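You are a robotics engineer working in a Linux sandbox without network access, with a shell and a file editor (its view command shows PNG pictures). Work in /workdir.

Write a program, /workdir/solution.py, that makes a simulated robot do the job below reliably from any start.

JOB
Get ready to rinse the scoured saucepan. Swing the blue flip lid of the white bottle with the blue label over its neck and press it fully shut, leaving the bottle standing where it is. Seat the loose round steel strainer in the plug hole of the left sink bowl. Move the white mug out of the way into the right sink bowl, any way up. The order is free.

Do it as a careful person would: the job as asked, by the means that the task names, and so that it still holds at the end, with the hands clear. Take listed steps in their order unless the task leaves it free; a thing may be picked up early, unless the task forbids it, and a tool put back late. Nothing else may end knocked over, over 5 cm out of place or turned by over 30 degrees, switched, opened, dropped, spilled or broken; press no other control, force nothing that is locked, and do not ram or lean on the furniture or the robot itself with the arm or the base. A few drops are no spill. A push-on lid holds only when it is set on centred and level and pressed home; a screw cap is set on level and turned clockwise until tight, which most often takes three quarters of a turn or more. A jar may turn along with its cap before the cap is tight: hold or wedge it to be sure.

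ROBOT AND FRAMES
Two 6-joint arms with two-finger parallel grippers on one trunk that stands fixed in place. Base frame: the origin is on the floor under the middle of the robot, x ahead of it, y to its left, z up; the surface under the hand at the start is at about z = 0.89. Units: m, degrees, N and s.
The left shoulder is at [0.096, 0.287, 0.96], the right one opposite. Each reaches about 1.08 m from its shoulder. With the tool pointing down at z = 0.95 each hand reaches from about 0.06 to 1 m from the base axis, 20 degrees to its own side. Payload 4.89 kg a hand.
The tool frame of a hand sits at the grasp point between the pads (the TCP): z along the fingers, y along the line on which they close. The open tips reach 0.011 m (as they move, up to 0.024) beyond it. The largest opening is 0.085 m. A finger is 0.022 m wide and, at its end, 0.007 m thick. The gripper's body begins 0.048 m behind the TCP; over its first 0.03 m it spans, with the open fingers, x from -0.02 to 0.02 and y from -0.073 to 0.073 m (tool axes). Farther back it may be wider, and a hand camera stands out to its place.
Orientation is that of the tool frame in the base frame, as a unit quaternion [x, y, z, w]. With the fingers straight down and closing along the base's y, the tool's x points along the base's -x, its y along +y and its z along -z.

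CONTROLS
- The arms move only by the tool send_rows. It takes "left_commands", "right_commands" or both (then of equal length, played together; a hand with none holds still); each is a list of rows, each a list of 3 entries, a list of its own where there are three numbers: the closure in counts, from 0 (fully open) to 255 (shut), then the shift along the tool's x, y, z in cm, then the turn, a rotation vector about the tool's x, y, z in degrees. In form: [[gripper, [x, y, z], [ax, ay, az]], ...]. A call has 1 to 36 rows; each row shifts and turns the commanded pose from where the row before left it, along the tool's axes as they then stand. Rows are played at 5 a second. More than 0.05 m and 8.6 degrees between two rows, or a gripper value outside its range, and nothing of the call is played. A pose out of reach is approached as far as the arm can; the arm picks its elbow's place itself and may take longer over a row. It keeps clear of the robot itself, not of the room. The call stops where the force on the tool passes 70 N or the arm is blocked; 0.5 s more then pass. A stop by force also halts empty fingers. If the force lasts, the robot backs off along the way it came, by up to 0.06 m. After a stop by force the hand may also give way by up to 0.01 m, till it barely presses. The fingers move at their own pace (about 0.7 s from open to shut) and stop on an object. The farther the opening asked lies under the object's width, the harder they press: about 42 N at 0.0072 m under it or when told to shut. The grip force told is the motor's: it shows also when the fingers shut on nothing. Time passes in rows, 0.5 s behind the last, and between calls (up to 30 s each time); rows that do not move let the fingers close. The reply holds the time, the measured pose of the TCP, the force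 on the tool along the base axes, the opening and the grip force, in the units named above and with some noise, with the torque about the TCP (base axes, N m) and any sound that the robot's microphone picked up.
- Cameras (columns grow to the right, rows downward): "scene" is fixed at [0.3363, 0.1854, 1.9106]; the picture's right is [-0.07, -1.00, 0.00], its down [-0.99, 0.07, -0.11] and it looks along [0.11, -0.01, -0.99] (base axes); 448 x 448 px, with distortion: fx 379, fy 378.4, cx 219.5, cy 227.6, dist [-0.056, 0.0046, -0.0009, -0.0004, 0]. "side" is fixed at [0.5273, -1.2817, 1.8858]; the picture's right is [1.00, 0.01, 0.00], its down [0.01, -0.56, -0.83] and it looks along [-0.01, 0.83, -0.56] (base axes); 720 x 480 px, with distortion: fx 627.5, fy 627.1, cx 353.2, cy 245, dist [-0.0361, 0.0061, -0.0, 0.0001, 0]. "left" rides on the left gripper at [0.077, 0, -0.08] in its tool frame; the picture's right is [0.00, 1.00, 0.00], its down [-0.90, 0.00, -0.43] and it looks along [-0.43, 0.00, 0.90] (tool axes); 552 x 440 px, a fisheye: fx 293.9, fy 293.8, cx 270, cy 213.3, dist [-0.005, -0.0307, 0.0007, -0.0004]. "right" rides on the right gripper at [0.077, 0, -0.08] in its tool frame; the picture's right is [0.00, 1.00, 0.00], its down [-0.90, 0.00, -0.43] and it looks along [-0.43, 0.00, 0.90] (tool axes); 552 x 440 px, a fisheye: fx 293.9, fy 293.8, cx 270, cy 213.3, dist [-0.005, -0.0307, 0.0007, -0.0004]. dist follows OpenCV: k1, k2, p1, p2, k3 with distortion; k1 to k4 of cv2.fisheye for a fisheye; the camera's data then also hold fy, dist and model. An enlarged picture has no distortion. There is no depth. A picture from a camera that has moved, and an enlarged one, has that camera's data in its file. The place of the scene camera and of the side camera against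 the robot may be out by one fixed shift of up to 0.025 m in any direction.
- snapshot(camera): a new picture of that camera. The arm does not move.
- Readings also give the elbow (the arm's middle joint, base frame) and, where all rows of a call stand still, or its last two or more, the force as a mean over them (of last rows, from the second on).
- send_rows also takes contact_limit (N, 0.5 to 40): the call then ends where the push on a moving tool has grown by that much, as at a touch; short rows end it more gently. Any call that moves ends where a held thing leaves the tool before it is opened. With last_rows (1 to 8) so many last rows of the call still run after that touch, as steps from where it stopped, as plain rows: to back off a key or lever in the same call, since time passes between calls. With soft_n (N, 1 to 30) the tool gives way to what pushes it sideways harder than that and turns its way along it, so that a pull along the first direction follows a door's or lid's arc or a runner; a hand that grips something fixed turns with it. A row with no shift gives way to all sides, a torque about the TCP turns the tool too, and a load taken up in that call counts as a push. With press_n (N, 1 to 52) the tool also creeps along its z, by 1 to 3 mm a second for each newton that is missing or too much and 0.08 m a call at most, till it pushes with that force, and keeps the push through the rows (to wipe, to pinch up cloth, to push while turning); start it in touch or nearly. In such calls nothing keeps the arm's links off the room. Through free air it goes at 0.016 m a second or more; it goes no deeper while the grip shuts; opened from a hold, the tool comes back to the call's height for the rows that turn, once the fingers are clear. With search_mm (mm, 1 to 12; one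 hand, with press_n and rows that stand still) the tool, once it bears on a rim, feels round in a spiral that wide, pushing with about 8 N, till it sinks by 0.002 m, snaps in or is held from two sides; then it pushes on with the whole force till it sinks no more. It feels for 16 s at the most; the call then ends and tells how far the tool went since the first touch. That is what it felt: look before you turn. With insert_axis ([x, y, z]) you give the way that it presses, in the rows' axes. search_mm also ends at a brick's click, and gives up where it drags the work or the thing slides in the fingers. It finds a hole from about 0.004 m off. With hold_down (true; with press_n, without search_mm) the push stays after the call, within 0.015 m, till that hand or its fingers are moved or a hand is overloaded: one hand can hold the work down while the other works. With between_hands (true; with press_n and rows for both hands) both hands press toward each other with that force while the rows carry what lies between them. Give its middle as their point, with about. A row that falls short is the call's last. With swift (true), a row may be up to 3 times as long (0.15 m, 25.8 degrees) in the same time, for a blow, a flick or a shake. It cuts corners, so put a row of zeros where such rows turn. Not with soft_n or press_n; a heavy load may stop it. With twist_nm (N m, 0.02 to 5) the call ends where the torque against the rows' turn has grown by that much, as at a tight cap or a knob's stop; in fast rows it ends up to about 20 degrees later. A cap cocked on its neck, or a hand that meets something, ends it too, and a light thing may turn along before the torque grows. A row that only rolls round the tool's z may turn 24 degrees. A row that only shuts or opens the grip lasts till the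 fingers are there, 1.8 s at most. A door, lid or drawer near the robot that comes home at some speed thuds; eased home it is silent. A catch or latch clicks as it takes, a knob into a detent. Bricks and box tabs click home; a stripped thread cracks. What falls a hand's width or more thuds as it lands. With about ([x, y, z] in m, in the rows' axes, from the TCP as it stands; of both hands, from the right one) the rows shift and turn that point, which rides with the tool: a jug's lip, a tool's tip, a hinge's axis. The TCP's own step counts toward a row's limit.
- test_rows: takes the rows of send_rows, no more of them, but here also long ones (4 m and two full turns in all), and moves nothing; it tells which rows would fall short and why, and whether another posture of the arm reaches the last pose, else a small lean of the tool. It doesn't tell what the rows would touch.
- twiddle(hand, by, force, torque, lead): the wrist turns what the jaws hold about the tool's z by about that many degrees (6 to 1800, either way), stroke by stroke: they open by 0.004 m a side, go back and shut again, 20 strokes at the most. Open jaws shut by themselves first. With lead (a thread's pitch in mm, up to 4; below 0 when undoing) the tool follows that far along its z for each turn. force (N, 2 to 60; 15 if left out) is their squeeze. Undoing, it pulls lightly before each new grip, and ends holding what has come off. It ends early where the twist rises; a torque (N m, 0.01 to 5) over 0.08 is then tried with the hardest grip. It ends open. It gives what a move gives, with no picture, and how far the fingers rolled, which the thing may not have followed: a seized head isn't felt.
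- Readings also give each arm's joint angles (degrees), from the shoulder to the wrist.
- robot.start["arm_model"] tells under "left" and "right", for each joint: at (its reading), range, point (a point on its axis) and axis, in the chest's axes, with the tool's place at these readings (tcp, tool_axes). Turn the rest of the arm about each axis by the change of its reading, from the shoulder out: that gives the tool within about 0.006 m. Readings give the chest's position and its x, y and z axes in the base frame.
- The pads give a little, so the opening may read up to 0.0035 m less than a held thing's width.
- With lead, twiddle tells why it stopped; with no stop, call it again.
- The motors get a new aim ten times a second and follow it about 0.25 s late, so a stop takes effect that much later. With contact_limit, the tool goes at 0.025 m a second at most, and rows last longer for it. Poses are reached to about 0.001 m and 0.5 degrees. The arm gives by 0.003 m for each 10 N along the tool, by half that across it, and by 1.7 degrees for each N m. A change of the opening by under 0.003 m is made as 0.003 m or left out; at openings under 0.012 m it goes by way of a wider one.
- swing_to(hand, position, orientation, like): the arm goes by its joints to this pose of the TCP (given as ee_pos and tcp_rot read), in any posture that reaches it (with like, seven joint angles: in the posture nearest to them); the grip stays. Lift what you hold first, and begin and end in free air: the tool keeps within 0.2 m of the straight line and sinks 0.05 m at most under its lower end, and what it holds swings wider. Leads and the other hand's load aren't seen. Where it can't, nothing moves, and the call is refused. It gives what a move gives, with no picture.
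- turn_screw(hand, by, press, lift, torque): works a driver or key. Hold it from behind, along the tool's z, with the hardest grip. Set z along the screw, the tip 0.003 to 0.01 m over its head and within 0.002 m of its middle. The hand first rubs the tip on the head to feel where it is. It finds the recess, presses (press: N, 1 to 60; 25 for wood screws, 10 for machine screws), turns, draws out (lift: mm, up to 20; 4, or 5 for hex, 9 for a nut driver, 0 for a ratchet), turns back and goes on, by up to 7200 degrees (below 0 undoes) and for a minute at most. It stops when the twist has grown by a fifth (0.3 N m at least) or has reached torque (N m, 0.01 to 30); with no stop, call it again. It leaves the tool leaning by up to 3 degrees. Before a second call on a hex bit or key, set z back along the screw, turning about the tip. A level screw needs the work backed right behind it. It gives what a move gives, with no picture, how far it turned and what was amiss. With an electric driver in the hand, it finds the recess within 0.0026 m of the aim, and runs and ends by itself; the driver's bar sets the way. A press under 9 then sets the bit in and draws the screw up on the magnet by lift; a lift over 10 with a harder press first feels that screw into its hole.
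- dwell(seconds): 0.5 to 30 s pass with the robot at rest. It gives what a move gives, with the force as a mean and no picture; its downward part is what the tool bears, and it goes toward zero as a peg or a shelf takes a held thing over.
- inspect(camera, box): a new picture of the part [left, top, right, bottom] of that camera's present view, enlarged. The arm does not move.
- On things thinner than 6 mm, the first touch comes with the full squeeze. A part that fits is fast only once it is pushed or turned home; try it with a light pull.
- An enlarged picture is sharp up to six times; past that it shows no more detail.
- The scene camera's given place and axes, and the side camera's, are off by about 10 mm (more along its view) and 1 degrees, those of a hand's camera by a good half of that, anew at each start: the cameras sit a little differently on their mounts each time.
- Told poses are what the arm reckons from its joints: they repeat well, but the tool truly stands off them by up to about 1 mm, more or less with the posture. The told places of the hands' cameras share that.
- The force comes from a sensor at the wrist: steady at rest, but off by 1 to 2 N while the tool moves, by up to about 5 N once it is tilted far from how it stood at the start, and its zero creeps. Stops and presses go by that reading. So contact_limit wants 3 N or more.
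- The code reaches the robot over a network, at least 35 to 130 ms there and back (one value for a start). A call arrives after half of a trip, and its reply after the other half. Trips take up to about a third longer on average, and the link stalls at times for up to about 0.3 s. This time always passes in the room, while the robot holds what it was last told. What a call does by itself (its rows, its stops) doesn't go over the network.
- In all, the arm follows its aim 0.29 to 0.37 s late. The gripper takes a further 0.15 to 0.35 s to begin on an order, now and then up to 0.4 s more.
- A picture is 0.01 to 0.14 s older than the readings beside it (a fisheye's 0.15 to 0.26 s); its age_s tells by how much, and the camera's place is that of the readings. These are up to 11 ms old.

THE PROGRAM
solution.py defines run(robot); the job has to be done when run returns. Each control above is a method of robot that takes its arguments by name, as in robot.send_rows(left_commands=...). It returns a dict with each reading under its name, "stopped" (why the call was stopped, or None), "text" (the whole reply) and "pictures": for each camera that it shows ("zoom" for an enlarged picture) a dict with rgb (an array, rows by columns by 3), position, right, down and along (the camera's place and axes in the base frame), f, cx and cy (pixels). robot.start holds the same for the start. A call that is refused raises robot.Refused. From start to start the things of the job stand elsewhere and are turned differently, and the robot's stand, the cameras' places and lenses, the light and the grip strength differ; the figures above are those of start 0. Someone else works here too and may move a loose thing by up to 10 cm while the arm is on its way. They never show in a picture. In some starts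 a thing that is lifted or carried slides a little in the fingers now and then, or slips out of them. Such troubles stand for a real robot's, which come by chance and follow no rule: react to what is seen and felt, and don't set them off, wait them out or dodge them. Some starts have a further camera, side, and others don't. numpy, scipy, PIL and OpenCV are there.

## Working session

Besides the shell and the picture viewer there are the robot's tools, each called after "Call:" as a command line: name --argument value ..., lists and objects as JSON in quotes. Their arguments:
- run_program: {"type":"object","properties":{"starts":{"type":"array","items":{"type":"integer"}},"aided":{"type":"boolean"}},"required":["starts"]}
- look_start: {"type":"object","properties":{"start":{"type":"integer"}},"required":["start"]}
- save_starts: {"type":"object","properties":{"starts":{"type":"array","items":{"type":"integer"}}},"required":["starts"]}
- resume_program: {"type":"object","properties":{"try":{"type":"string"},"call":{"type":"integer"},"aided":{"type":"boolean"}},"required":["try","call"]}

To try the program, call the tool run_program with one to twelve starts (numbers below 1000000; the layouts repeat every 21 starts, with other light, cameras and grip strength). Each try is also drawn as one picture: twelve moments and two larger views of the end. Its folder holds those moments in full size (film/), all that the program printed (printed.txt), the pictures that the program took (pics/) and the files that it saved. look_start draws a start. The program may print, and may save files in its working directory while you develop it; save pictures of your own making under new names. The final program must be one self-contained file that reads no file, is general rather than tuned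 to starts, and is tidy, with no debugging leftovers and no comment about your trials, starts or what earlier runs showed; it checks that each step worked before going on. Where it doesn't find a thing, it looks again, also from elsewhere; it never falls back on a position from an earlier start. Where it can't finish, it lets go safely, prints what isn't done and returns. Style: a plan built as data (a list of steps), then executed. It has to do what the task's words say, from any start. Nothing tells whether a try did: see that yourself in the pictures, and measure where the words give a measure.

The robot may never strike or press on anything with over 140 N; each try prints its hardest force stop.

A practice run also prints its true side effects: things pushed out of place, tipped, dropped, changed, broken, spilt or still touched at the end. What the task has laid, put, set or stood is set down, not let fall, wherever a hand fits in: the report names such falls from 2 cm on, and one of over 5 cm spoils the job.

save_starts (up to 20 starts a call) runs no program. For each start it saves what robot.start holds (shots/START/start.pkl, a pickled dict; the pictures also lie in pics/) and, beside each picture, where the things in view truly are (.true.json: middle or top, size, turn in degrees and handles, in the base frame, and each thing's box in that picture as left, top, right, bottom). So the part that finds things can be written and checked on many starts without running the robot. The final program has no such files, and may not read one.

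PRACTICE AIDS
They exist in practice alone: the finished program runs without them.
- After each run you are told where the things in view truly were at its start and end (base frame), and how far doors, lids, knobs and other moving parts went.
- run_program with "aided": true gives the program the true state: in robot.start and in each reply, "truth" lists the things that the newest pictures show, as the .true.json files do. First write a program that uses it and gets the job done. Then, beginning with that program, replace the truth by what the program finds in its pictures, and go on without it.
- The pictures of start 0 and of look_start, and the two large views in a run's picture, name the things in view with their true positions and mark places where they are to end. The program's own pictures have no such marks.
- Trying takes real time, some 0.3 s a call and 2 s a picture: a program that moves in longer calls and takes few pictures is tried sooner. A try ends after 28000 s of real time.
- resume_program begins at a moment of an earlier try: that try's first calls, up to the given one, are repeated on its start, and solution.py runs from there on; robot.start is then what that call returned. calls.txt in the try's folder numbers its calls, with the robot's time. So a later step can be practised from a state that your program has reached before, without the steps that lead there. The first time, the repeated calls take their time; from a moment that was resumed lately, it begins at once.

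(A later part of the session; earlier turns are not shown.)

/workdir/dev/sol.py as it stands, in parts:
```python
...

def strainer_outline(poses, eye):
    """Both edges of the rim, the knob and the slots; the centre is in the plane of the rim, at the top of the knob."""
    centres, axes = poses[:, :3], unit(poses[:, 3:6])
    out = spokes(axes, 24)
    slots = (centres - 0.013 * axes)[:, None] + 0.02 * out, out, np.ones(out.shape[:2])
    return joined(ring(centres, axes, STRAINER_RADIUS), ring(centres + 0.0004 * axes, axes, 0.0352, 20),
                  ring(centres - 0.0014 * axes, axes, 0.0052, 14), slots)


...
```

Call:
run_program --starts '[24,25,26,27,28,29,30,31]' --aided true

```text
start 24: the program ran to its end; ended at 354 s after 221 calls; force stops 0; side effects: none; picture: runs/020_start24/film.png
truly, at the start (base frame, m): cream cleaner flip lid middle [0.623, 0.07, 0.995], turned to 120.0 degrees (shut 0.0, open 150.0); sink strainer middle [0.275, 0.368, 0.91], turned -90.0 degrees; mug middle [0.46, 0.308, 0.813], turned 102.0 degrees; right sink bowl top [0.544, -0.001, 0.773], turned -90.0 degrees; sponge middle [0.45, -0.295, 0.916]; dish rack middle [0.678, -0.59, 0.966], turned -90.0 degrees; steel scourer middle [0.563, -0.294, 0.915]; washing-up liquid middle [0.665, -0.295, 1.012], turned -15.0 degrees; drip tray middle [0.678, -0.59, 0.906], turned -90.0 degrees; tap spout middle [0.641, 0.244, 0.954], turned to 0.0 degrees (shut 0.0, open 113.0); tap lever middle [0.671, 0.17, 0.988], turned to -0.0 degrees (shut 0.0, open 24.0); tap heat control middle [0.683, 0.181, 0.963], turned to 45.0 degrees (shut 45.0, open -45.0); dishwasher program dial middle [0.255, -0.56, 0.777], turned to 0.0 degrees (shut 0.0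, open 240.0)
truly, at the end (base frame, m): 
truly, parts that move: cream cleaner flip lid turns from 0 (shut) to 150 (open) degrees: 120 at the start, 120 to 120 on the way, 120 at the end; tap spout turns from 0 (shut) to 113 (open) degrees: 0 at the start, 0 to 0 on the way, 0 at the end; tap lever turns from 0 (shut) to 24 (open) degrees: -0 at the start, -0 to -0 on the way, -0 at the end; tap heat control turns from 45 (shut) to -45 (open) degrees: 45 at the start, 45 to 45 on the way, 45 at the end; dishwasher program dial turns from 0 (shut) to 240 (open) degrees: 0 at the start, 0 to 0 on the way, 0 at the end; soap pump slides from 0 (shut) to 13 (open) mm: -0 at the start, -0 to -0 on the way, -0 at the end; lamp switch turns from -8 (shut) to 8 (open) degrees: 8 at the start, 8 to 8 on the way, 8 at the end
move the mug into the right bowl: the thing left the fingers
seat the strainer in the left plug hole: the thing left the fingers
All done.

start 25: the program ran to its end; ended at 1020 s after 618 calls; force stops 0; side effects: left strainer was dropped, not set down; picture: runs/020_start25/film.png
truly, at the start (base frame, m): cream cleaner flip lid middle [0.623, 0.02, 0.995], turned to 120.0 degrees (shut 0.0, open 150.0); sink strainer middle [0.275, 0.318, 0.91], turned -90.0 degrees; left plug hole top [0.534, 0.385, 0.749], turned -90.0 degrees; mug middle [0.46, 0.258, 0.813], turned 102.0 degrees; right sink bowl top [0.544, -0.051, 0.773], turned -90.0 degrees; tap spout middle [0.641, 0.194, 0.954], turned to 0.0 degrees (shut 0.0, open 113.0); saucepan middle [0.538, 0.322, 0.818], turned 134.0 degrees; tap lever middle [0.671, 0.12, 0.988], turned to -0.0 degrees (shut 0.0, open 24.0); drinking glass middle [0.615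, 0.419, 0.829], turned -90.0 degrees; tap heat control middle [0.683, 0.131, 0.963], turned to 45.0 degrees (shut 45.0, open -45.0); sponge middle [0.45, -0.345, 0.916]; cream cleaner middle [0.59, 0.02, 0.876], turned -90.0 degrees; steel scourer middle [0.563, -0.344, 0.915]
truly, at the end (base frame, m): 
truly, parts that move: cream cleaner flip lid turns from 0 (shut) to 150 (open) degrees: 120 at the start, 120 to 120 on the way, 120 at the end; tap spout turns from 0 (shut) to 113 (open) degrees: 0 at the start, 0 to 0 on the way, 0 at the end; tap lever turns from 0 (shut) to 24 (open) degrees: -0 at the start, -0 to -0 on the way, -0 at the end; tap heat control turns from 45 (shut) to -45 (open) degrees: 45 at the start, 45 to 45 on the way, 45 at the end; soap pump slides from 0 (shut) to 13 (open) mm: -0 at the start, -0 to -0 on the way, -0 at the end; left sink cupboard door turns from 0 (shut) to 80 (open) degrees: 0 at the start, 0 to 0 on the way, 0 at the end
move the mug into the right bowl: the thing left the fingers
move the mug into the right bowl: the hand does not fit in there
move the mug into the right bowl: something is in the way of the mug
move the mug into the right bowl: stopped in row 11 (left hand): the held thing left the tool; the commanded pose is now the measured one
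move the mug into the right bowl: something is in the way of the mug
seat the strainer in the left plug hole: the thing left the fingers
seat the strainer in the left plug hole: the strainer is not where it was
seat the strainer in the left plug hole: the strainer is not to be seen
seat the strainer in the left plug hole: the hand does not fit in there
seat the strainer in the left plug hole: there is no clear way for the hand
Not done: move the mug into the right bowl; seat the strainer in the left plug hole

start 26: the program ran to its end; ended at 470 s after 278 calls; force stops 0; side effects: none; picture: runs/020_start26/film.png
truly, at the start (base frame, m): cream cleaner flip lid middle [0.673, 0.02, 0.995], turned to 120.0 degrees (shut 0.0, open 150.0); sink strainer middle [0.325, 0.318, 0.91], turned -90.0 degrees; left plug hole top [0.584, 0.385, 0.749], turned -90.0 degrees; mug middle [0.51, 0.258, 0.813], turned 102.0 degrees; right sink bowl top [0.594, -0.051, 0.773], turned -90.0 degrees; tap spout middle [0.691, 0.194, 0.954], turned to 0.0 degrees (shut 0.0, open 113.0); sponge middle [0.5, -0.345, 0.916]; saucepan middle [0.588, 0.322, 0.818], turned 134.0 degrees; tap lever middle [0.721, 0.12, 0.988], turned to -0.0 degrees (shut 0.0, open 24.0); drinking glass middle [0.665, 0.419, 0.829], turned -90.0 degrees; steel scourer middle [0.613, -0.344, 0.915]; tap heat control middle [0.733, 0.131, 0.963], turned to 45.0 degrees (shut 45.0, open -45.0); dish rack middle [0.728, -0.64, 0.966], turned -90.0 degrees; washing-up liquid middle [0.715, -0.345, 1.012], turned -15.0 degrees; drip tray middle [0.728, -0.64, 0.906], turned -90.0 degrees
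truly, at the end (base frame, m): 
truly, parts that move: cream cleaner flip lid turns from 0 (shut) to 150 (open) degrees: 120 at the start, 120 to 120 on the way, 120 at the end; tap spout turns from 0 (shut) to 113 (open) degrees: 0 at the start, 0 to 0 on the way, 0 at the end; tap lever turns from 0 (shut) to 24 (open) degrees: -0 at the start, -0 to -0 on the way, -0 at the end; tap heat control turns from 45 (shut) to -45 (open) degrees: 45 at the start, 45 to 45 on the way, 45 at the end; soap pump slides from 0 (shut) to 13 (open) mm: -0 at the start, -0 to -0 on the way, -0 at the end; left sink cupboard door turns from 0 (shut) to 80 (open) degrees: 0 at the start, 0 to 0 on the way, 0 at the end; right sink cupboard door turns from 0 (shut) to 108 (open) degrees: 0 at the start, 0 to 0 on the way, 0 at the end; lamp switch turns from -8 (shut) to 8 (open) degrees: 8 at the start, 8 to 8 on the way, 8 at the end
move the mug into the right bowl: the thing left the fingers
seat the strainer in the left plug hole: the thing left the fingers
All done.

start 27: the program ran to its end; ended at 538 s after 314 calls; force stops 0; side effects: none; picture: runs/020_start27/film.png
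truly, at the start (base frame, m): cream cleaner flip lid middle [0.623, 0.02, 0.995], turned to 120.0 degrees (shut 0.0, open 150.0); sink strainer middle [0.275, 0.318, 0.91], turned -90.0 degrees; left plug hole top [0.534, 0.385, 0.749], turned -90.0 degrees; mug middle [0.46, 0.258, 0.813], turned 102.0 degrees; right sink bowl top [0.544, -0.051, 0.773], turned -90.0 degrees; tap spout middle [0.641, 0.194, 0.954], turned to 0.0 degrees (shut 0.0, open 113.0); drinking glass middle [0.615, 0.419, 0.829], turned -90.0 degrees; tap lever middle [0.671, 0.12, 0.988], turned to -0.0 degrees (shut 0.0, open 24.0); saucepan middle [0.538, 0.322, 0.818], turned 134.0 degrees; tap heat control middle [0.683, 0.131, 0.963], turned to 45.0 degrees (shut 45.0, open -45.0); cream cleaner middle [0.59, 0.02, 0.876], turned -90.0 degrees; sponge middle [0.45, -0.345, 0.916]
truly, at the end (base frame, m): cream cleaner flip lid middle [0.624, 0.02, 0.995], turned to 120.0 degrees (shut 0.0, open 150.0); sink strainer middle [0.533, 0.385, 0.759], turned 163.0 degrees; left plug hole top [0.534, 0.385, 0.749], turned -90.0 degrees; mug middle [0.519, -0.005, 0.812], turned 1.0 degrees; right sink bowl top [0.544, -0.051, 0.773], turned -90.0 degrees; tap lever middle [0.671, 0.12, 0.988], turned to -0.0 degrees (shut 0.0, open 24.0); tap spout middle [0.641, 0.194, 0.954], turned to 0.0 degrees (shut 0.0, open 113.0); tap heat control middle [0.683, 0.131, 0.963], turned to 45.0 degrees (shut 45.0, open -45.0); sponge middle [0.45, -0.345, 0.916]; cream cleaner middle [0.591, 0.02, 0.876], turned -90.0 degrees; saucepan middle [0.538, 0.324, 0.818], turned 129.0 degrees; steel scourer middle [0.563, -0.344, 0.915]; washing-up liquid middle [0.665, -0.345, 1.012], turned -15.0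 degrees; dish rack middle [0.678, -0.64, 0.966], turned -90.0 degrees; drinking glass middle [0.615, 0.419, 0.829], turned -90.0 degrees; drip tray middle [0.678, -0.64, 0.906], turned -90.0 degrees
truly, parts that move: cream cleaner flip lid turns from 0 (shut) to 150 (open) degrees: 120 at the start, 120 to 120 on the way, 120 at the end; tap spout turns from 0 (shut) to 113 (open) degrees: 0 at the start, 0 to 0 on the way, 0 at the end; tap lever turns from 0 (shut) to 24 (open) degrees: -0 at the start, -0 to -0 on the way, -0 at the end; tap heat control turns from 45 (shut) to -45 (open) degrees: 45 at the start, 45 to 45 on the way, 45 at the end; soap pump slides from 0 (shut) to 13 (open) mm: -0 at the start, -0 to -0 on the way, -0 at the end; left sink cupboard door turns from 0 (shut) to 80 (open) degrees: 0 at the start, 0 to 0 on the way, 0 at the end; lamp switch turns from -8 (shut) to 8 (open) degrees: 8 at the start, 8 to 8 on the way, 8 at the end
move the mug into the right bowl: the thing left the fingers
move the mug into the right bowl: something is in the way of the mug
seat the strainer in the left plug hole: the thing left the fingers
All done.

start 28: the program ran to its end; ended at 436 s after 259 calls; force stops 0; side effects: none; picture: runs/020_start28/film.png
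truly, at the start (base frame, m): cream cleaner flip lid middle [0.673, 0.02, 0.995], turned to 120.0 degrees (shut 0.0, open 150.0); sink strainer middle [0.325, 0.318, 0.91], turned -90.0 degrees; left plug hole top [0.584, 0.385, 0.749], turned -90.0 degrees; mug middle [0.51, 0.258, 0.813], turned 102.0 degrees; right sink bowl top [0.594, -0.051, 0.773], turned -90.0 degrees; dish rack middle [0.728, -0.64, 0.966], turned -90.0 degrees; tap spout middle [0.691, 0.194, 0.954], turned to 0.0 degrees (shut 0.0, open 113.0); drip tray middle [0.728, -0.64, 0.906], turned -90.0 degrees; washing-up liquid middle [0.715, -0.345, 1.012], turned -15.0 degrees; tap lever middle [0.721, 0.12, 0.988], turned to -0.0 degrees (shut 0.0, open 24.0); sponge middle [0.5, -0.345, 0.916]; saucepan middle [0.588, 0.322, 0.818], turned 134.0 degrees; steel scourer middle [0.613, -0.344, 0.915]; tap heat control middle [0.733, 0.131, 0.963], turned to 45.0 degrees (shut 45.0, open -45.0); drinking glass middle [0.665, 0.419, 0.829], turned -90.0 degrees
truly, at the end (base frame, m): cream cleaner flip lid middle [0.673, 0.02, 0.995], turned to 120.0 degrees (shut 0.0, open 150.0); sink strainer middle [0.583, 0.382, 0.759], turned 63.0 degrees; left plug hole top [0.584, 0.385, 0.749], turned -90.0 degrees; mug middle [0.514, 0.037, 0.8], turned 96.0 degrees; right sink bowl top [0.594, -0.051, 0.773], turned -90.0 degrees; tap spout middle [0.691, 0.194, 0.954], turned to 0.0 degrees (shut 0.0, open 113.0); tap lever middle [0.721, 0.12, 0.988], turned to -0.0 degrees (shut 0.0, open 24.0); sponge middle [0.5, -0.345, 0.916]; tap heat control middle [0.733, 0.131, 0.963], turned to 45.0 degrees (shut 45.0, open -45.0); cream cleaner middle [0.64, 0.02, 0.876], turned -90.0 degrees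; saucepan middle [0.591, 0.322, 0.818], turned 135.0 degrees; dishwasher program dial middle [0.305, -0.61, 0.777], turned to 0.0 degrees (shut 0.0, open 240.0); steel scourer middle [0.613, -0.344, 0.915]; washing-up liquid middle [0.715, -0.345, 1.012], turned -15.0 degrees
truly, parts that move: cream cleaner flip lid turns from 0 (shut) to 150 (open) degrees: 120 at the start, 120 to 120 on the way, 120 at the end; tap spout turns from 0 (shut) to 113 (open) degrees: 0 at the start, 0 to 0 on the way, 0 at the end; tap lever turns from 0 (shut) to 24 (open) degrees: -0 at the start, -0 to -0 on the way, -0 at the end; tap heat control turns from 45 (shut) to -45 (open) degrees: 45 at the start, 45 to 45 on the way, 45 at the end; soap pump slides from 0 (shut) to 13 (open) mm: -0 at the start, -0 to -0 on the way, -0 at the end; lamp switch turns from -8 (shut) to 8 (open) degrees: 8 at the start, 8 to 8 on the way, 8 at the end; dishwasher program dial turns from 0 (shut) to 240 (open) degrees: 0 at the start, 0 to 0 on the way, 0 at the end
move the mug into the right bowl: the thing left the fingers
seat the strainer in the left plug hole: the thing left the fingers
All done.

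start 29: the program ran to its end; ended at 466 s after 284 calls; force stops 0; side effects: left strainer was dropped, not set down; picture: runs/020_start29/film.png
truly, at the start (base frame, m): cream cleaner flip lid middle [0.673, 0.02, 0.995], turned to 120.0 degrees (shut 0.0, open 150.0); sink strainer middle [0.325, 0.318, 0.91], turned -90.0 degrees; left plug hole top [0.584, 0.385, 0.749], turned -90.0 degrees; mug middle [0.51, 0.258, 0.813], turned 102.0 degrees; right sink bowl top [0.594, -0.051, 0.773], turned -90.0 degrees; tap spout middle [0.691, 0.194, 0.954], turned to 0.0 degrees (shut 0.0, open 113.0); dish rack middle [0.728, -0.64, 0.966], turned -90.0 degrees; saucepan middle [0.588, 0.322, 0.818], turned 134.0 degrees; tap lever middle [0.721, 0.12, 0.988], turned to -0.0 degrees (shut 0.0, open 24.0); drinking glass middle [0.665, 0.419, 0.829], turned -90.0 degrees; drip tray middle [0.728, -0.64, 0.906], turned -90.0 degrees; tap heat control middle [0.733, 0.131, 0.963], turned to 45.0 degrees (shut 45.0, open -45.0); washing-up liquid middle [0.715, -0.345, 1.012], turned -15.0 degrees; sponge middle [0.5, -0.345, 0.916]; steel scourer middle [0.613, -0.344, 0.915]
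truly, at the end (base frame, m): 
truly, parts that move: cream cleaner flip lid turns from 0 (shut) to 150 (open) degrees: 120 at the start, 120 to 120 on the way, 120 at the end; tap spout turns from 0 (shut) to 113 (open) degrees: 0 at the start, 0 to 0 on the way, 0 at the end; tap lever turns from 0 (shut) to 24 (open) degrees: -0 at the start, -0 to -0 on the way, -0 at the end; tap heat control turns from 45 (shut) to -45 (open) degrees: 45 at the start, 45 to 45 on the way, 45 at the end; dishwasher program dial turns from 0 (shut) to 240 (open) degrees: 0 at the start, 0 to 0 on the way, 0 at the end; soap pump slides from 0 (shut) to 13 (open) mm: -0 at the start, -0 to -0 on the way, -0 at the end; left sink cupboard door turns from 0 (shut) to 80 (open) degrees: 0 at the start, 0 to 0 on the way, 0 at the end; right sink cupboard door turns from 0 (shut) to 108 (open) degrees: 0 at the start, 0 to 0 on the way, 0 at the end
move the mug into the right bowl: the thing left the fingers
seat the strainer in the left plug hole: the thing left the fingers
All done.

start 30: the program ran to its end; ended at 369 s after 215 calls; force stops 0; side effects: none; picture: runs/020_start30/film.png
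truly, at the start (base frame, m): cream cleaner flip lid middle [0.673, 0.02, 0.995], turned to 120.0 degrees (shut 0.0, open 150.0); sink strainer middle [0.325, 0.318, 0.91], turned -90.0 degrees; left plug hole top [0.584, 0.385, 0.749], turned -90.0 degrees; mug middle [0.51, 0.258, 0.813], turned 102.0 degrees; right sink bowl top [0.594, -0.051, 0.773], turned -90.0 degrees; tap spout middle [0.691, 0.194, 0.954], turned to 0.0 degrees (shut 0.0, open 113.0); saucepan middle [0.588, 0.322, 0.818], turned 134.0 degrees; drinking glass middle [0.665, 0.419, 0.829], turned -90.0 degrees; lamp switch middle [0.1, 0.595, 1.03], turned to 8.0 degrees (shut -8.0, open 8.0); tap lever middle [0.721, 0.12, 0.988], turned to -0.0 degrees (shut 0.0, open 24.0); sponge middle [0.5, -0.345, 0.916]; tap heat control middle [0.733, 0.131, 0.963], turned to 45.0 degrees (shut 45.0, open -45.0)
truly, at the end (base frame, m): 
truly, parts that move: cream cleaner flip lid turns from 0 (shut) to 150 (open) degrees: 120 at the start, 120 to 120 on the way, 120 at the end; tap spout turns from 0 (shut) to 113 (open) degrees: 0 at the start, 0 to 0 on the way, 0 at the end; lamp switch turns from -8 (shut) to 8 (open) degrees: 8 at the start, 8 to 8 on the way, 8 at the end; tap lever turns from 0 (shut) to 24 (open) degrees: -0 at the start, -0 to -0 on the way, -0 at the end; tap heat control turns from 45 (shut) to -45 (open) degrees: 45 at the start, 45 to 45 on the way, 45 at the end; soap pump slides from 0 (shut) to 13 (open) mm: -0 at the start, -0 to -0 on the way, -0 at the end; left sink cupboard door turns from 0 (shut) to 80 (open) degrees: 0 at the start, 0 to 0 on the way, 0 at the end; right sink cupboard door turns from 0 (shut) to 108 (open) degrees: 0 at the start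, 0 to 0 on the way, 0 at the end
move the mug into the right bowl: the thing left the fingers
seat the strainer in the left plug hole: the thing left the fingers
All done.

start 31: the program ran to its end; ended at 573 s after 350 calls; force stops 0; side effects: none; picture: runs/020_start31/film.png
truly, at the start (base frame, m): cream cleaner flip lid middle [0.673, 0.02, 0.995], turned to 120.0 degrees (shut 0.0, open 150.0); sink strainer middle [0.325, 0.318, 0.91], turned -90.0 degrees; left plug hole top [0.584, 0.385, 0.749], turned -90.0 degrees; mug middle [0.51, 0.258, 0.813], turned 102.0 degrees; right sink bowl top [0.594, -0.051, 0.773], turned -90.0 degrees; sponge middle [0.5, -0.345, 0.916]; cream cleaner middle [0.64, 0.02, 0.876], turned -90.0 degrees; tap spout middle [0.691, 0.194, 0.954], turned to 0.0 degrees (shut 0.0, open 113.0); tap lever middle [0.721, 0.12, 0.988], turned to -0.0 degrees (shut 0.0, open 24.0); steel scourer middle [0.613, -0.344, 0.915]; washing-up liquid middle [0.715, -0.345, 1.012], turned -15.0 degrees; drinking glass middle [0.665, 0.419, 0.829], turned -90.0 degrees; soap pump middle [0.801, -0.175, 0.976], slid to -0.0 (shut 0.0, open 0.013); saucepan middle [0.588, 0.322, 0.818], turned 134.0 degrees; tap heat control middle [0.733, 0.131, 0.963], turned to 45.0 degrees (shut 45.0, open -45.0)
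truly, at the end (base frame, m): cream cleaner flip lid middle [0.673, 0.02, 0.995], turned to 120.0 degrees (shut 0.0, open 150.0); sink strainer middle [0.583, 0.386, 0.759], turned -94.0 degrees; left plug hole top [0.584, 0.385, 0.749], turned -90.0 degrees; mug middle [0.495, 0.387, 0.832], turned -28.0 degrees; right sink bowl top [0.594, -0.051, 0.773], turned -90.0 degrees; tap spout middle [0.691, 0.194, 0.954], turned to 0.0 degrees (shut 0.0, open 113.0); tap lever middle [0.721, 0.12, 0.988], turned to -0.0 degrees (shut 0.0, open 24.0); sponge middle [0.5, -0.345, 0.916]; tap heat control middle [0.733, 0.131, 0.963], turned to 45.0 degrees (shut 45.0, open -45.0); cream cleaner middle [0.64, 0.02, 0.876], turned -90.0 degrees; saucepan middle [0.59, 0.324, 0.818], turned 130.0 degrees; dishwasher program dial middle [0.305, -0.61, 0.777], turned to 0.0 degrees (shut 0.0, open 240.0); steel scourer middle [0.613, -0.344, 0.915]; washing-up liquid middle [0.715, -0.345, 1.012], turned -15.0 degrees
truly, parts that move: cream cleaner flip lid turns from 0 (shut) to 150 (open) degrees: 120 at the start, 120 to 120 on the way, 120 at the end; tap spout turns from 0 (shut) to 113 (open) degrees: 0 at the start, 0 to 0 on the way, 0 at the end; tap lever turns from 0 (shut) to 24 (open) degrees: -0 at the start, -0 to -0 on the way, -0 at the end; soap pump slides from 0 (shut) to 13 (open) mm: -0 at the start, -0 to -0 on the way, -0 at the end; tap heat control turns from 45 (shut) to -45 (open) degrees: 45 at the start, 45 to 45 on the way, 45 at the end; left sink cupboard door turns from 0 (shut) to 80 (open) degrees: 0 at the start, 0 to 0 on the way, 0 at the end; lamp switch turns from -8 (shut) to 8 (open) degrees: 8 at the start, 8 to 8 on the way,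 8 at the end; dishwasher program dial turns from 0 (shut) to 240 (open) degrees: 0 at the start, 0 to 0 on the way, 0 at the end
move the mug into the right bowl: the thing left the fingers
move the mug into the right bowl: something is in the way of the mug
move the mug into the right bowl: something is in the way of the mug
move the mug into the right bowl: something is in the way of the mug
move the mug into the right bowl: the saucepan and the glass are not to be made out
seat the strainer in the left plug hole: the thing left the fingers
Not done: move the mug into the right bowl
```

```bash
cd /workdir; for s in 25 31 27; do echo == $s; sed -n '/DROP mug/,/DROP strainer/p' runs/020_start$s/trace.txt | grep -v "study_left\|sight_hole\|way_out\|strainer\|0\.     0\.     1\.    \] 0\.[0-3]" | sed -e "s/{'contact_limit': 3.5}//" -e 's/  */ /g' | head -42| cut -c1-170; done
```

```text
== 25
118.2 DROP mug [ 0.4632 0.1531 1.008 -21.5632 -15.0349 -3.8362]
122.2 [0.463 0.153 1.0072] w 0.0 [-0.2, -0.4, 0.4] mug [0.472, 0.301, 0.809] y-35 t89 saucepan [0.541, 0.325, 0.818] y132 t180
122.2 PRINT move the mug into the right bowl: the thing left the fingers
155.1 fit search mug_outline [20, 21, 22] [ 0.5071 -0.1056 0.8135 0. 0. 1. ] 0.3 0.7s
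169.9 fit search mug_outline [17, 18, 19] [ 0.4589 0.309 0.8084 -0.5559 -0.7864 0.0228] 0.55 7.3s
169.9 fit search mug_outline [20, 21, 22] [ 0.6269 -0.0853 0.8291 0.8805 -0.0018 0.6726] 0.41 4.3s
169.9 fit search mug_outline [23, 24] [ 0.5485 0.1054 0.9408 -0.006 -1.0248 0.4134] 0.45 1.1s
197.3 fit search mug_outline [17, 18, 19, 25, 26, 27] [ 0.4596 0.3087 0.81 -0.5537 -0.7864 0.0216] 0.53 0.6s
197.3 reachable [ 0.4629 0.3133 0.8098 49.3222 -8.1075 35.8572] 1.3s
197.3 PRINT move the mug into the right bowl: the hand does not fit in there
228.7 fit search mug_outline [31, 32, 33] [ 0.5114 -0.1136 0.8135 0. 0. 1. ] 0.31 1.0s
243.6 fit search mug_outline [28, 29, 30] [ 0.4605 0.3083 0.8083 -0.6244 -0.8879 0.0143] 0.6 4.4s
243.6 fit search mug_outline [31, 32, 33] [ 0.6211 -0.067 0.8145 0.7881 -0.012 0.5052] 0.42 5.8s
243.6 fit search mug_outline [34, 35] [ 0.5332 0.1833 0.9439 -0.0132 -1.004 0.2684] 0.45 1.3s
271.2 fit search mug_outline [28, 29, 30, 36, 37, 38] [ 0.4602 0.3084 0.8086 -0.6272 -0.9006 0.0169] 0.63 0.5s
271.2 reachable [ 0.4603 0.3086 0.8226 -34.853 0.5041 0.7238] 0.9s
271.2 reachable [ 0.4813 -0.0232 0.8214 -34.853 0.5041 0.7238] 0.9s
282.0 fit confirm mug_outline [39] [ 0.4602 0.3082 0.8086 -0.6272 -0.9006 0.0169] 0.47 0.2s
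286.4 [0.4516 0.3079 0.8534] w 0.0851 [-1.1, 0.5, 1.2] TOUCH 
287.7 [0.4508 0.3086 0.8527] w 0.0851 [-0.9, 0.4, 1.1] TOUCH 
287.7 PRINT move the mug into the right bowl: something is in the way of the mug
322.0 fit search mug_outline [43, 44, 45] [ 0.5136 -0.1052 0.8135 0. 0. 1. ] 0.33 0.6s
336.9 fit search mug_outline [40, 41, 42] [ 0.4599 0.3086 0.8101 -0.6391 -0.9141 0.0291] 0.51 5.0s
336.9 fit search mug_outline [43, 44, 45] [ 0.6078 0.0168 0.8106 -0.8639 -0.0794 -0.0156] 0.35 4.8s
336.9 fit search mug_outline [46, 47] [0.589 0.1842 0.9598 0.7289 0.0974 0.5181] 0.49 1.2s
365.3 fit search mug_outline [40, 41, 42, 48, 49, 50] [ 0.4598 0.3086 0.8098 -0.6407 -0.9128 0.0259] 0.5 0.6s
365.3 reachable [ 0.46 0.3089 0.8238 -35.0661 0.7632 1.0873] 0.9s
365.3 reachable [ 0.4814 -0.0227 0.8217 -35.0661 0.7632 1.0873] 0.8s
375.3 fit confirm mug_outline [51] [ 0.4601 0.3085 0.8098 -0.6407 -0.9128 0.0259] 0.5 0.3s
382.1 [0.4605 0.3085 0.8233] w 0.0851 [0.4, -0.3, 0.1] 
386.9 [0.4599 0.3089 0.9045] w 0.0583 [0.0, 0.9, -1.3] stopped in row 11 (left hand): the held thing left the tool; the comma 
386.9 PRINT move the mug into the right bowl: stopped in row 11 (left hand): the held thing left the tool; the commanded pose is now the measured one
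416.2 [ 0.4653 -0.0887 1.1201] w 0.0851 [0.6, 0.8, -0.1] mug [0.466, 0.263, 0.8] y-32 t89
422.4 fit search mug_outline [55, 56, 57] [ 0.5061 -0.1099 0.8135 0. 0. 1. ] 0.3 0.5s
437.2 fit search mug_outline [52, 53, 54] [ 0.4551 0.2682 0.809 -0.5756 -0.952 0.0358] 0.55 4.0s
437.2 fit search mug_outline [55, 56, 57] [ 0.6077 -0.0726 0.8122 0.7247 -0.0127 0.4975] 0.37 4.1s
437.2 fit search mug_outline [58, 59] [ 0.5316 0.1875 0.9429 -0.0064 -0.9792 0.323 ] 0.46 1.0s
463.9 fit search mug_outline [52, 53, 54, 60, 61, 62] [ 0.4552 0.2683 0.8085 -0.5852 -0.9601 0.0253] 0.59 0.6s
463.9 reachable [ 0.4554 0.2686 0.8225 -31.3632 0.6716 1.1019] 0.9s
463.9 reachable [ 0.4813 -0.0079 0.8216 -31.3632 0.6716 1.1019] 1.0s
474.6 fit confirm mug_outline [63] [ 0.4553 0.2674 0.8085 -0.5852 -0.9601 0.0253] 0.41 0.2s
479.0 [0.4511 0.2752 0.8536] w 0.0851 [0.0, 0.9, 0.8] TOUCH 
== 31
118.4 DROP mug [ 0.513 0.1895 1.0081 -21.9009 4.3886 5.456 ]
120.2 [0.513 0.1892 1.0076] w 0.0853 [0.5, 0.8, -0.2] {'heard': 'thud'} mug [0.495, 0.386, 0.832] y-29 t65 saucepan [0.59, 0.324, 0.818] y130 t180
122.5 PRINT move the mug into the right bowl: the thing left the fingers
154.9 fit search mug_outline [20, 21, 22] [ 0.5851 -0.1158 0.8135 0. 0. 1. ] 0.29 0.6s
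169.7 fit search mug_outline [17, 18, 19] [ 0.4861 0.3917 0.8212 -0.1582 1.0237 0.4868] 0.69 4.2s
169.7 fit search mug_outline [20, 21, 22] [ 0.666 -0.0797 0.8193 0.8944 -0.0152 0.6037] 0.37 7.1s
169.7 fit search mug_outline [23, 24] [ 0.4332 0.1626 0.9319 -0.7839 -0.0016 0.2568] 0.5 1.3s
197.0 fit search mug_outline [17, 18, 19, 25, 26, 27] [ 0.4862 0.3915 0.8206 -0.154 1.0203 0.4879] 0.63 0.6s
197.0 reachable [ 0.4871 0.3856 0.8333 8.5827 3.7766 -25.0228] 1.4s
197.0 reachable [ 0.52 -0.0258 0.8333 38.5827 15.782 -19.7821] 1.1s
206.8 fit confirm mug_outline [28] [ 0.485 0.3911 0.8206 -0.154 1.0203 0.4879] 0.43 0.2s
211.4 [0.4917 0.3787 0.8613] w 0.0853 [-0.3, 0.4, -0.7] TOUCH 
212.5 [0.4924 0.3784 0.8611] w 0.0853 [0.4, 0.8, -0.7] TOUCH 
212.5 PRINT move the mug into the right bowl: something is in the way of the mug
246.5 fit search mug_outline [32, 33, 34] [ 0.5619 -0.1114 0.8135 0. 0. 1. ] 0.31 0.6s
261.4 fit search mug_outline [29, 30, 31] [ 0.486 0.3917 0.819 -0.1186 0.8894 0.4155] 0.55 4.2s
261.4 fit search mug_outline [32, 33, 34] [ 0.6685 -0.0644 0.8191 0.763 -0.0115 0.4937] 0.4 4.2s
261.4 fit search mug_outline [35, 36] [0.6318 0.1911 0.9531 0.9793 0.0995 0.7422] 0.48 1.2s
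288.7 fit search mug_outline [29, 30, 31, 37, 38, 39] [ 0.4852 0.3914 0.8204 -0.1426 0.8764 0.4142] 0.6 0.9s
288.7 reachable [ 0.4862 0.3855 0.833 9.2385 4.015 -24.6841] 1.1s
288.7 reachable [ 0.52 -0.0263 0.8332 39.2385 15.8191 -19.3695] 0.9s
298.7 fit confirm mug_outline [40] [ 0.4864 0.392 0.8204 -0.1426 0.8764 0.4142] 0.5 0.2s
303.1 [0.4962 0.3831 0.8639] w 0.0853 [1.0, 0.6, -0.2] TOUCH 
304.3 [0.4964 0.3822 0.8633] w 0.0853 [0.6, 0.5, 0.2] TOUCH 
304.3 PRINT move the mug into the right bowl: something is in the way of the mug
337.9 fit search mug_outline [44, 45, 46] [ 0.5641 -0.1028 0.8135 0. 0. 1. ] 0.32 0.7s
353.0 fit search mug_outline [41, 42, 43] [ 0.4856 0.3919 0.8203 -0.1453 0.8783 0.4292] 0.7 4.7s
353.0 fit search mug_outline [44, 45, 46] [ 0.5874 -0.1129 0.7903 -0.631 0.35 1.0326] 0.4 4.5s
353.0 fit search mug_outline [47, 48] [0.6505 0.1841 0.9422 0.9825 0.1757 0.7296] 0.49 1.2s
380.9 fit search mug_outline [41, 42, 43, 49, 50, 51] [ 0.4851 0.3918 0.8198 -0.1527 0.882 0.4268] 0.66 0.6s
380.9 reachable [ 0.4861 0.3859 0.8325 9.8236 4.3487 -25.115 ] 0.9s
380.9 reachable [ 0.5202 -0.026 0.8334 39.8236 16.3236 -19.5758] 0.9s
390.9 fit confirm mug_outline [52] [ 0.4867 0.3922 0.8198 -0.1527 0.882 0.4268] 0.52 0.2s
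395.3 [0.4975 0.3827 0.8629] w 0.0853 [0.4, 0.2, 0.5] TOUCH mug [0.495, 0.386, 0.832] y-27 t65
396.6 [0.497 0.383 0.8629] w 0.0853 [0.1, -0.2, 0.0] TOUCH 
396.6 PRINT move the mug into the right bowl: something is in the way of the mug
414.6 PRINT move the mug into the right bowl: the saucepan and the glass are not to be made out
445.6 reachable [ 0.5826 0.3878 0.7836 49.7472 -2.4428 12.9193] 2.2s
445.6 reachable [ 0.323 0.3207 0.9346 46.251 -4.7932 12.4505] 1.6s
462.9 [0.3234 0.3218 0.9338] w 0.0212 [0.6, -0.5, 1.5] TOUCH 
== 27
119.5 DROP mug [ 0.4636 0.144 1.0083 -21.9009 2.4499 -11.2443]
121.2 [0.4632 0.1437 1.0083] w 0.0853 [0.2, 0.8, -0.6] {'heard': 'thud'} mug [0.433, 0.377, 0.832] y-60 t69 saucepan [0.538, 0.323, 0.818] y130 t180
123.5 PRINT move the mug into the right bowl: the thing left the fingers
156.2 fit search mug_outline [20, 21, 22] [ 0.5347 -0.1147 0.8135 0. 0. 1. ] 0.3 1.6s
171.3 fit search mug_outline [17, 18, 19] [ 0.4285 0.3841 0.8198 -0.0221 0.9308 0.397 ] 0.64 4.5s
171.3 fit search mug_outline [20, 21, 22] [ 0.6124 -0.074 0.8228 0.9548 -0.0048 0.6556] 0.4 5.5s
171.3 fit search mug_outline [23, 24] [0.604 0.1733 0.9372 0.7468 0.0881 0.6186] 0.46 1.1s
199.0 fit search mug_outline [17, 18, 19, 25, 26, 27] [ 0.4295 0.3842 0.8192 -0.0004 0.9108 0.3739] 0.64 0.7s
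199.0 reachable [ 0.4334 0.379 0.8316 3.1996 16.4119 -21.7177] 1.1s
199.0 reachable [ 0.4693 -0.0263 0.8321 3.1996 16.4119 -21.7177] 1.1s
209.2 fit confirm mug_outline [28] [ 0.4288 0.3836 0.8192 -0.0004 0.9108 0.3739] 0.44 0.2s
214.2 [0.4385 0.372 0.8576] w 0.0853 [-0.9, 0.0, 0.3] TOUCH 
215.3 [0.4385 0.3717 0.8571] w 0.0853 [-0.7, -0.2, 0.2] TOUCH 
215.3 PRINT move the mug into the right bowl: something is in the way of the mug
249.8 fit search mug_outline [32, 33, 34] [ 0.5111 -0.1119 0.8135 0. 0. 1. ] 0.33 0.7s
264.9 fit search mug_outline [29, 30, 31] [0.4297 0.3849 0.819 0.001 0.918 0.3695] 0.61 5.1s
264.9 fit search mug_outline [32, 33, 34] [ 0.6084 -0.0596 0.8335 0.9077 -0.0121 0.5712] 0.35 4.6s
264.9 fit search mug_outline [35, 36] [ 0.5279 0.1845 0.9452 -0.0139 -1.211 0.3006] 0.48 1.2s
292.6 fit search mug_outline [29, 30, 31, 37, 38, 39] [0.4298 0.3848 0.8182 0.0012 0.9148 0.3667] 0.62 1.3s
292.6 reachable [ 0.4336 0.3798 0.8307 3.0309 16.3575 -21.2826] 1.2s
292.6 reachable [ 0.4693 -0.026 0.8319 3.0309 16.3575 -21.2826] 1.0s
303.0 fit confirm mug_outline [40] [0.4291 0.3847 0.8182 0.0012 0.9148 0.3667] 0.43 0.2s
307.9 [0.4368 0.3722 0.857 ] w 0.0853 [-1.0, 0.1, -0.1] TOUCH 
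311.2 [0.4332 0.3793 0.8347] w 0.0848 [-0.7, 0.3, 0.5] TOUCH mug [0.434, 0.381, 0.833] y-57 t69
312.3 [0.4333 0.3792 0.8346] w 0.0848 [-1.0, 0.3, 0.2] TOUCH 
335.4 [ 0.4696 -0.0252 0.8351] w 0.0811 [-1.4, 0.6, -2.0] TOUCH 
336.4 [ 0.4695 -0.0251 0.8352] w 0.0811 [-1.0, 0.7, -1.9] TOUCH 
350.1 [ 0.4911 -0.1068 1.12 ] w 0.0853 [-0.8, 0.9, -0.3] mug [0.519, -0.005, 0.812] y1 t89
356.4 fit search mug_outline [41, 42, 43] [ 0.5115 -0.1116 0.8135 0. 0. 1. ] 0.33 0.6s
356.4 fit search mug_outline [41, 42, 43] [ 0.502 -0.0042 0.807 -0.0532 1.2508 0.0464] 0.66 4.5s
379.4 fit search mug_outline [41, 42, 43, 44, 45, 46] [ 0.5022 -0.0043 0.8081 -0.0438 1.269 0.0469] 0.56 0.7s
406.5 reachable [ 0.5319 0.3879 0.7837 49.8336 -3.5154 11.9473] 2.2s
406.5 reachable [ 0.2728 0.3205 0.9346 49.0467 -4.0561 12.3265] 1.7s
425.6 [0.2737 0.3206 0.9339] w 0.0216 [1.0, 0.4, -0.7] TOUCH 
426.7 [0.2736 0.3206 0.9336] w 0.0216 [1.0, 0.8, -0.5] TOUCH 
```

```bash
cd /workdir; for s in 24 26 27 28 29 30 31; do echo == $s; grep -A3 "DROP" runs/020_start$s/trace.txt | grep -o "DROP [a-z]* \[[^]]*\]\|\(mug\|strainer\) \[[^]]*\] y[-0-9]* t[0-9]*" | tr -s ' ' | tr '\n' ';' | cut -c1-330; echo;  grep -o " w 0\.0[678][0-9]*" runs/020_start$s/trace.txt | uniq | tr -d '\n'; echo; done; sed -n '/DROP strainer/,$p' runs/020_start25/trace.txt | grep -v "study_left\|sight_hole\|way_out\|0\.     0\.     1\.    \] 0\.[0-1]" | sed -e "s/{'contact_limit': 3.5}//" -e 's/  */ /g' -e 's/strainer_outline//' | head -36| cut -c1-150; grep -c leant runs/020*/trace.txt | tr '\n' ' '
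```

```text
== 24
DROP mug [ 0.4631 0.2451 0.9961 -22.0133 -6.6452 3.0665];DROP strainer [ 0.3702 0.4018 0.975 -1.9695 1.2123 17.0007];

 w 0.0792 w 0.0697 w 0.0851 w 0.0792 w 0.0683
== 26
DROP mug [ 0.5121 0.2291 1.0072 -22.0133 -13.2165 1.426 ];mug [0.496, 0.221, 0.814] y179 t180;DROP strainer [ 0.4024 0.346 0.9746 42.1167 -12.1129 13.2104];

 w 0.0791 w 0.0688 w 0.0851 w 0.0789 w 0.0692 w 0.0849
== 27
DROP mug [ 0.4636 0.144 1.0083 -21.9009 2.4499 -11.2443];mug [0.433, 0.377, 0.832] y-60 t69;DROP strainer [ 0.4093 0.3642 0.9742 49.1074 -4.1946 12.2206];strainer [0.438, 0.29, 0.783] y61 t0;

 w 0.0793 w 0.0689 w 0.0853 w 0.0848 w 0.0811 w 0.0853
== 28
DROP mug [ 0.5132 0.2401 1.0075 -21.6758 5.9304 -7.9962];mug [0.507, 0.263, 0.8] y98 t89;DROP strainer [ 0.4359 0.3565 0.9746 46.3972 -11.0619 12.3899];strainer [0.493, 0.349, 0.783] y-112 t0;

 w 0.0792 w 0.0681 w 0.0852 w 0.0789 w 0.0696 w 0.0693 w 0.0783
== 29
DROP mug [ 0.5131 0.1393 0.9965 -21.9009 4.7236 -4.9558];mug [0.491, 0.258, 0.811] y146 t89;DROP strainer [ 0.5555 0.3939 0.9738 43.4736 -12.9913 12.4006];

 w 0.0792 w 0.07 w 0.0851 w 0.0848 w 0.0809 w 0.0851
== 30
DROP mug [ 0.5118 0.241 0.9968 -21.6758 9.8982 0.9079];DROP strainer [ 0.4026 0.3466 0.9744 44.9367 -11.4031 12.8293];

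 w 0.0792 w 0.0688 w 0.0851 w 0.0792 w 0.0688
== 31
DROP mug [ 0.513 0.1895 1.0081 -21.9009 4.3886 5.456 ];mug [0.495, 0.386, 0.832] y-29 t65;DROP strainer [ 0.3949 0.3434 0.9746 46.2608 -4.6626 12.3779];strainer [0.518, 0.239, 0.79] y-147 t25;strainer [0.514, 0.246, 0.783] y-148 t0;

 w 0.0792 w 0.0688 w 0.0853
540.3 DROP strainer [ 0.5162 0.3952 0.9731 48.6396 -5.6169 12.7075]
543.9 PRINT seat the strainer in the left plug hole: the thing left the fingers
561.3 fit search  [70, 71, 72] [0.5245 0.4139 0.7935 0. 0. 1. ] 0.28 0.5s
598.5 [ 0.4819 -0.06 1.1193] w 0.0851 [-0.2, 1.0, 1.2] strainer [0.523, 0.415, 0.783] y-42 t178
604.7 fit search  [77, 78, 79] [ 0.5249 -0.1063 0.7935 0. 0. 1. ] 0.17 0.7s
604.7 fit search  [70, 71, 72] [0.5253 0.4142 0.7775 0.2316 0.131 0.9445] 0.36 5.1s
604.7 fit search  [73, 74] [ 0.2508 0.2228 0.9443 -1.2932 -0.0042 0.5285] 0.53 3.8s
604.7 fit search  [75, 76] [ 0.5069 0.1437 0.9271 0.0005 -0.9568 0.3993] 0.49 1.3s
604.7 fit search  [77, 78, 79] [ 0.6747 -0.0992 0.804 0.8562 -0.0199 0.5791] 0.39 5.1s
638.5 fit search  [73, 74, 80, 81, 82] [ 0.2508 0.2228 0.9443 -1.2957 -0.0065 0.5304] 0.23 0.6s
655.9 fit search  [75, 76, 83, 84, 85] [ 0.5098 0.1414 0.9269 0.0152 -0.8952 0.3242] 0.28 0.6s
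655.9 reachable [ 0.533 0.386 0.7836 49.0396 -5.7121 12.3306] 3.4s
655.9 reachable [ 0.5089 0.1292 0.9347 47.2556 -4.4046 -57.5005] 3.0s
671.2 fit confirm  [86] [ 0.5164 0.1303 0.9269 0.0152 -0.8952 0.3242] 0.13 0.2s
671.2 PRINT seat the strainer in the left plug hole: the strainer is not where it was
690.9 fit search  [87, 88, 89] [0.5227 0.4137 0.7935 0. 0. 1. ] 0.26 0.5s
734.2 fit search  [94, 95, 96] [ 0.5283 -0.107 0.7935 0. 0. 1. ] 0.18 0.7s
734.2 fit search  [87, 88, 89] [ 0.5987 0.3515 0.8029 0.0433 1.1274 -0.119 ] 0.38 5.1s
734.2 fit search  [90, 91] [ 0.3603 0.2663 0.9378 -0.7648 0.0034 -0.035 ] 0.45 3.9s
734.2 fit search  [92, 93] [ 0.4982 0.1376 0.9262 0.0078 -0.8777 0.2434] 0.5 1.3s
734.2 fit search  [94, 95, 96] [ 0.6742 -0.0902 0.8047 0.6748 -0.0054 0.4686] 0.44 5.2s
768.4 fit search  [92, 93, 97, 98, 99] [ 0.4999 0.1369 0.925 0.0157 -0.903 0.264 ] 0.26 0.6s
785.7 fit search  [90, 91, 100, 101, 102] [ 0.3601 0.2628 0.9368 -0.8071 0.0032 -0.0363] 0.25 0.6s
803.2 fit search  [94, 95, 96, 103, 104, 105] [ 0.6768 -0.089 0.8014 0.6878 -0.0034 0.4746] 0.24 0.7s
820.9 fit search  [87, 88, 89, 106, 107, 108] [ 0.5987 0.3515 0.8029 0.0433 1.1274 -0.119 ] 0.26 0.7s
820.9 PRINT seat the strainer in the left plug hole: the strainer is not to be seen
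835.8 fit search  [109, 110, 111] [0.5241 0.4129 0.7935 0. 0. 1. ] 0.27 0.5s
879.2 fit search  [116, 117, 118] [ 0.5336 -0.1135 0.7935 0. 0. 1. ] 0.16 0.7s
879.2 fit search  [109, 110, 111] [ 0.5239 0.4117 0.7792 0.3262 -0.0862 1.1945] 0.36 5.1s
879.2 fit search  [112, 113] [0.3816 0.2866 0.9142 1.0089 0.0038 0.1423] 0.55 3.8s
879.2 fit search  [114, 115] [ 0.5217 0.1407 0.924 -0.0114 -1.0103 0.3692] 0.48 1.3s
879.2 fit search  [116, 117, 118] [ 0.6727 -0.0856 0.8105 0.9705 0.0091 0.57 ] 0.45 5.3s
913.2 fit search  [112, 113, 119, 120, 121] [ 0.3825 0.2877 0.9088 1.0148 -0.0011 0.153 ] 0.36 0.5s
913.2 reachable [ 0.5328 0.386 0.7836 48.2222 -6.5266 12.3006] 3.5s
913.2 PRINT seat the strainer in the left plug hole: the hand does not fit in there
932.7 fit search  [122, 123, 124] [0.524 0.4136 0.7935 0. 0. 1. ] 0.26 0.4s
runs/020_start24/trace.txt:0 runs/020_start25/trace.txt:0 runs/020_start26/trace.txt:0 runs/020_start27/trace.txt:0 runs/020_start28/trace.txt:0 runs/020_start29/trace.txt:0 runs/020_start30/trace.txt:0 runs/020_start31/trace.txt:0 
```

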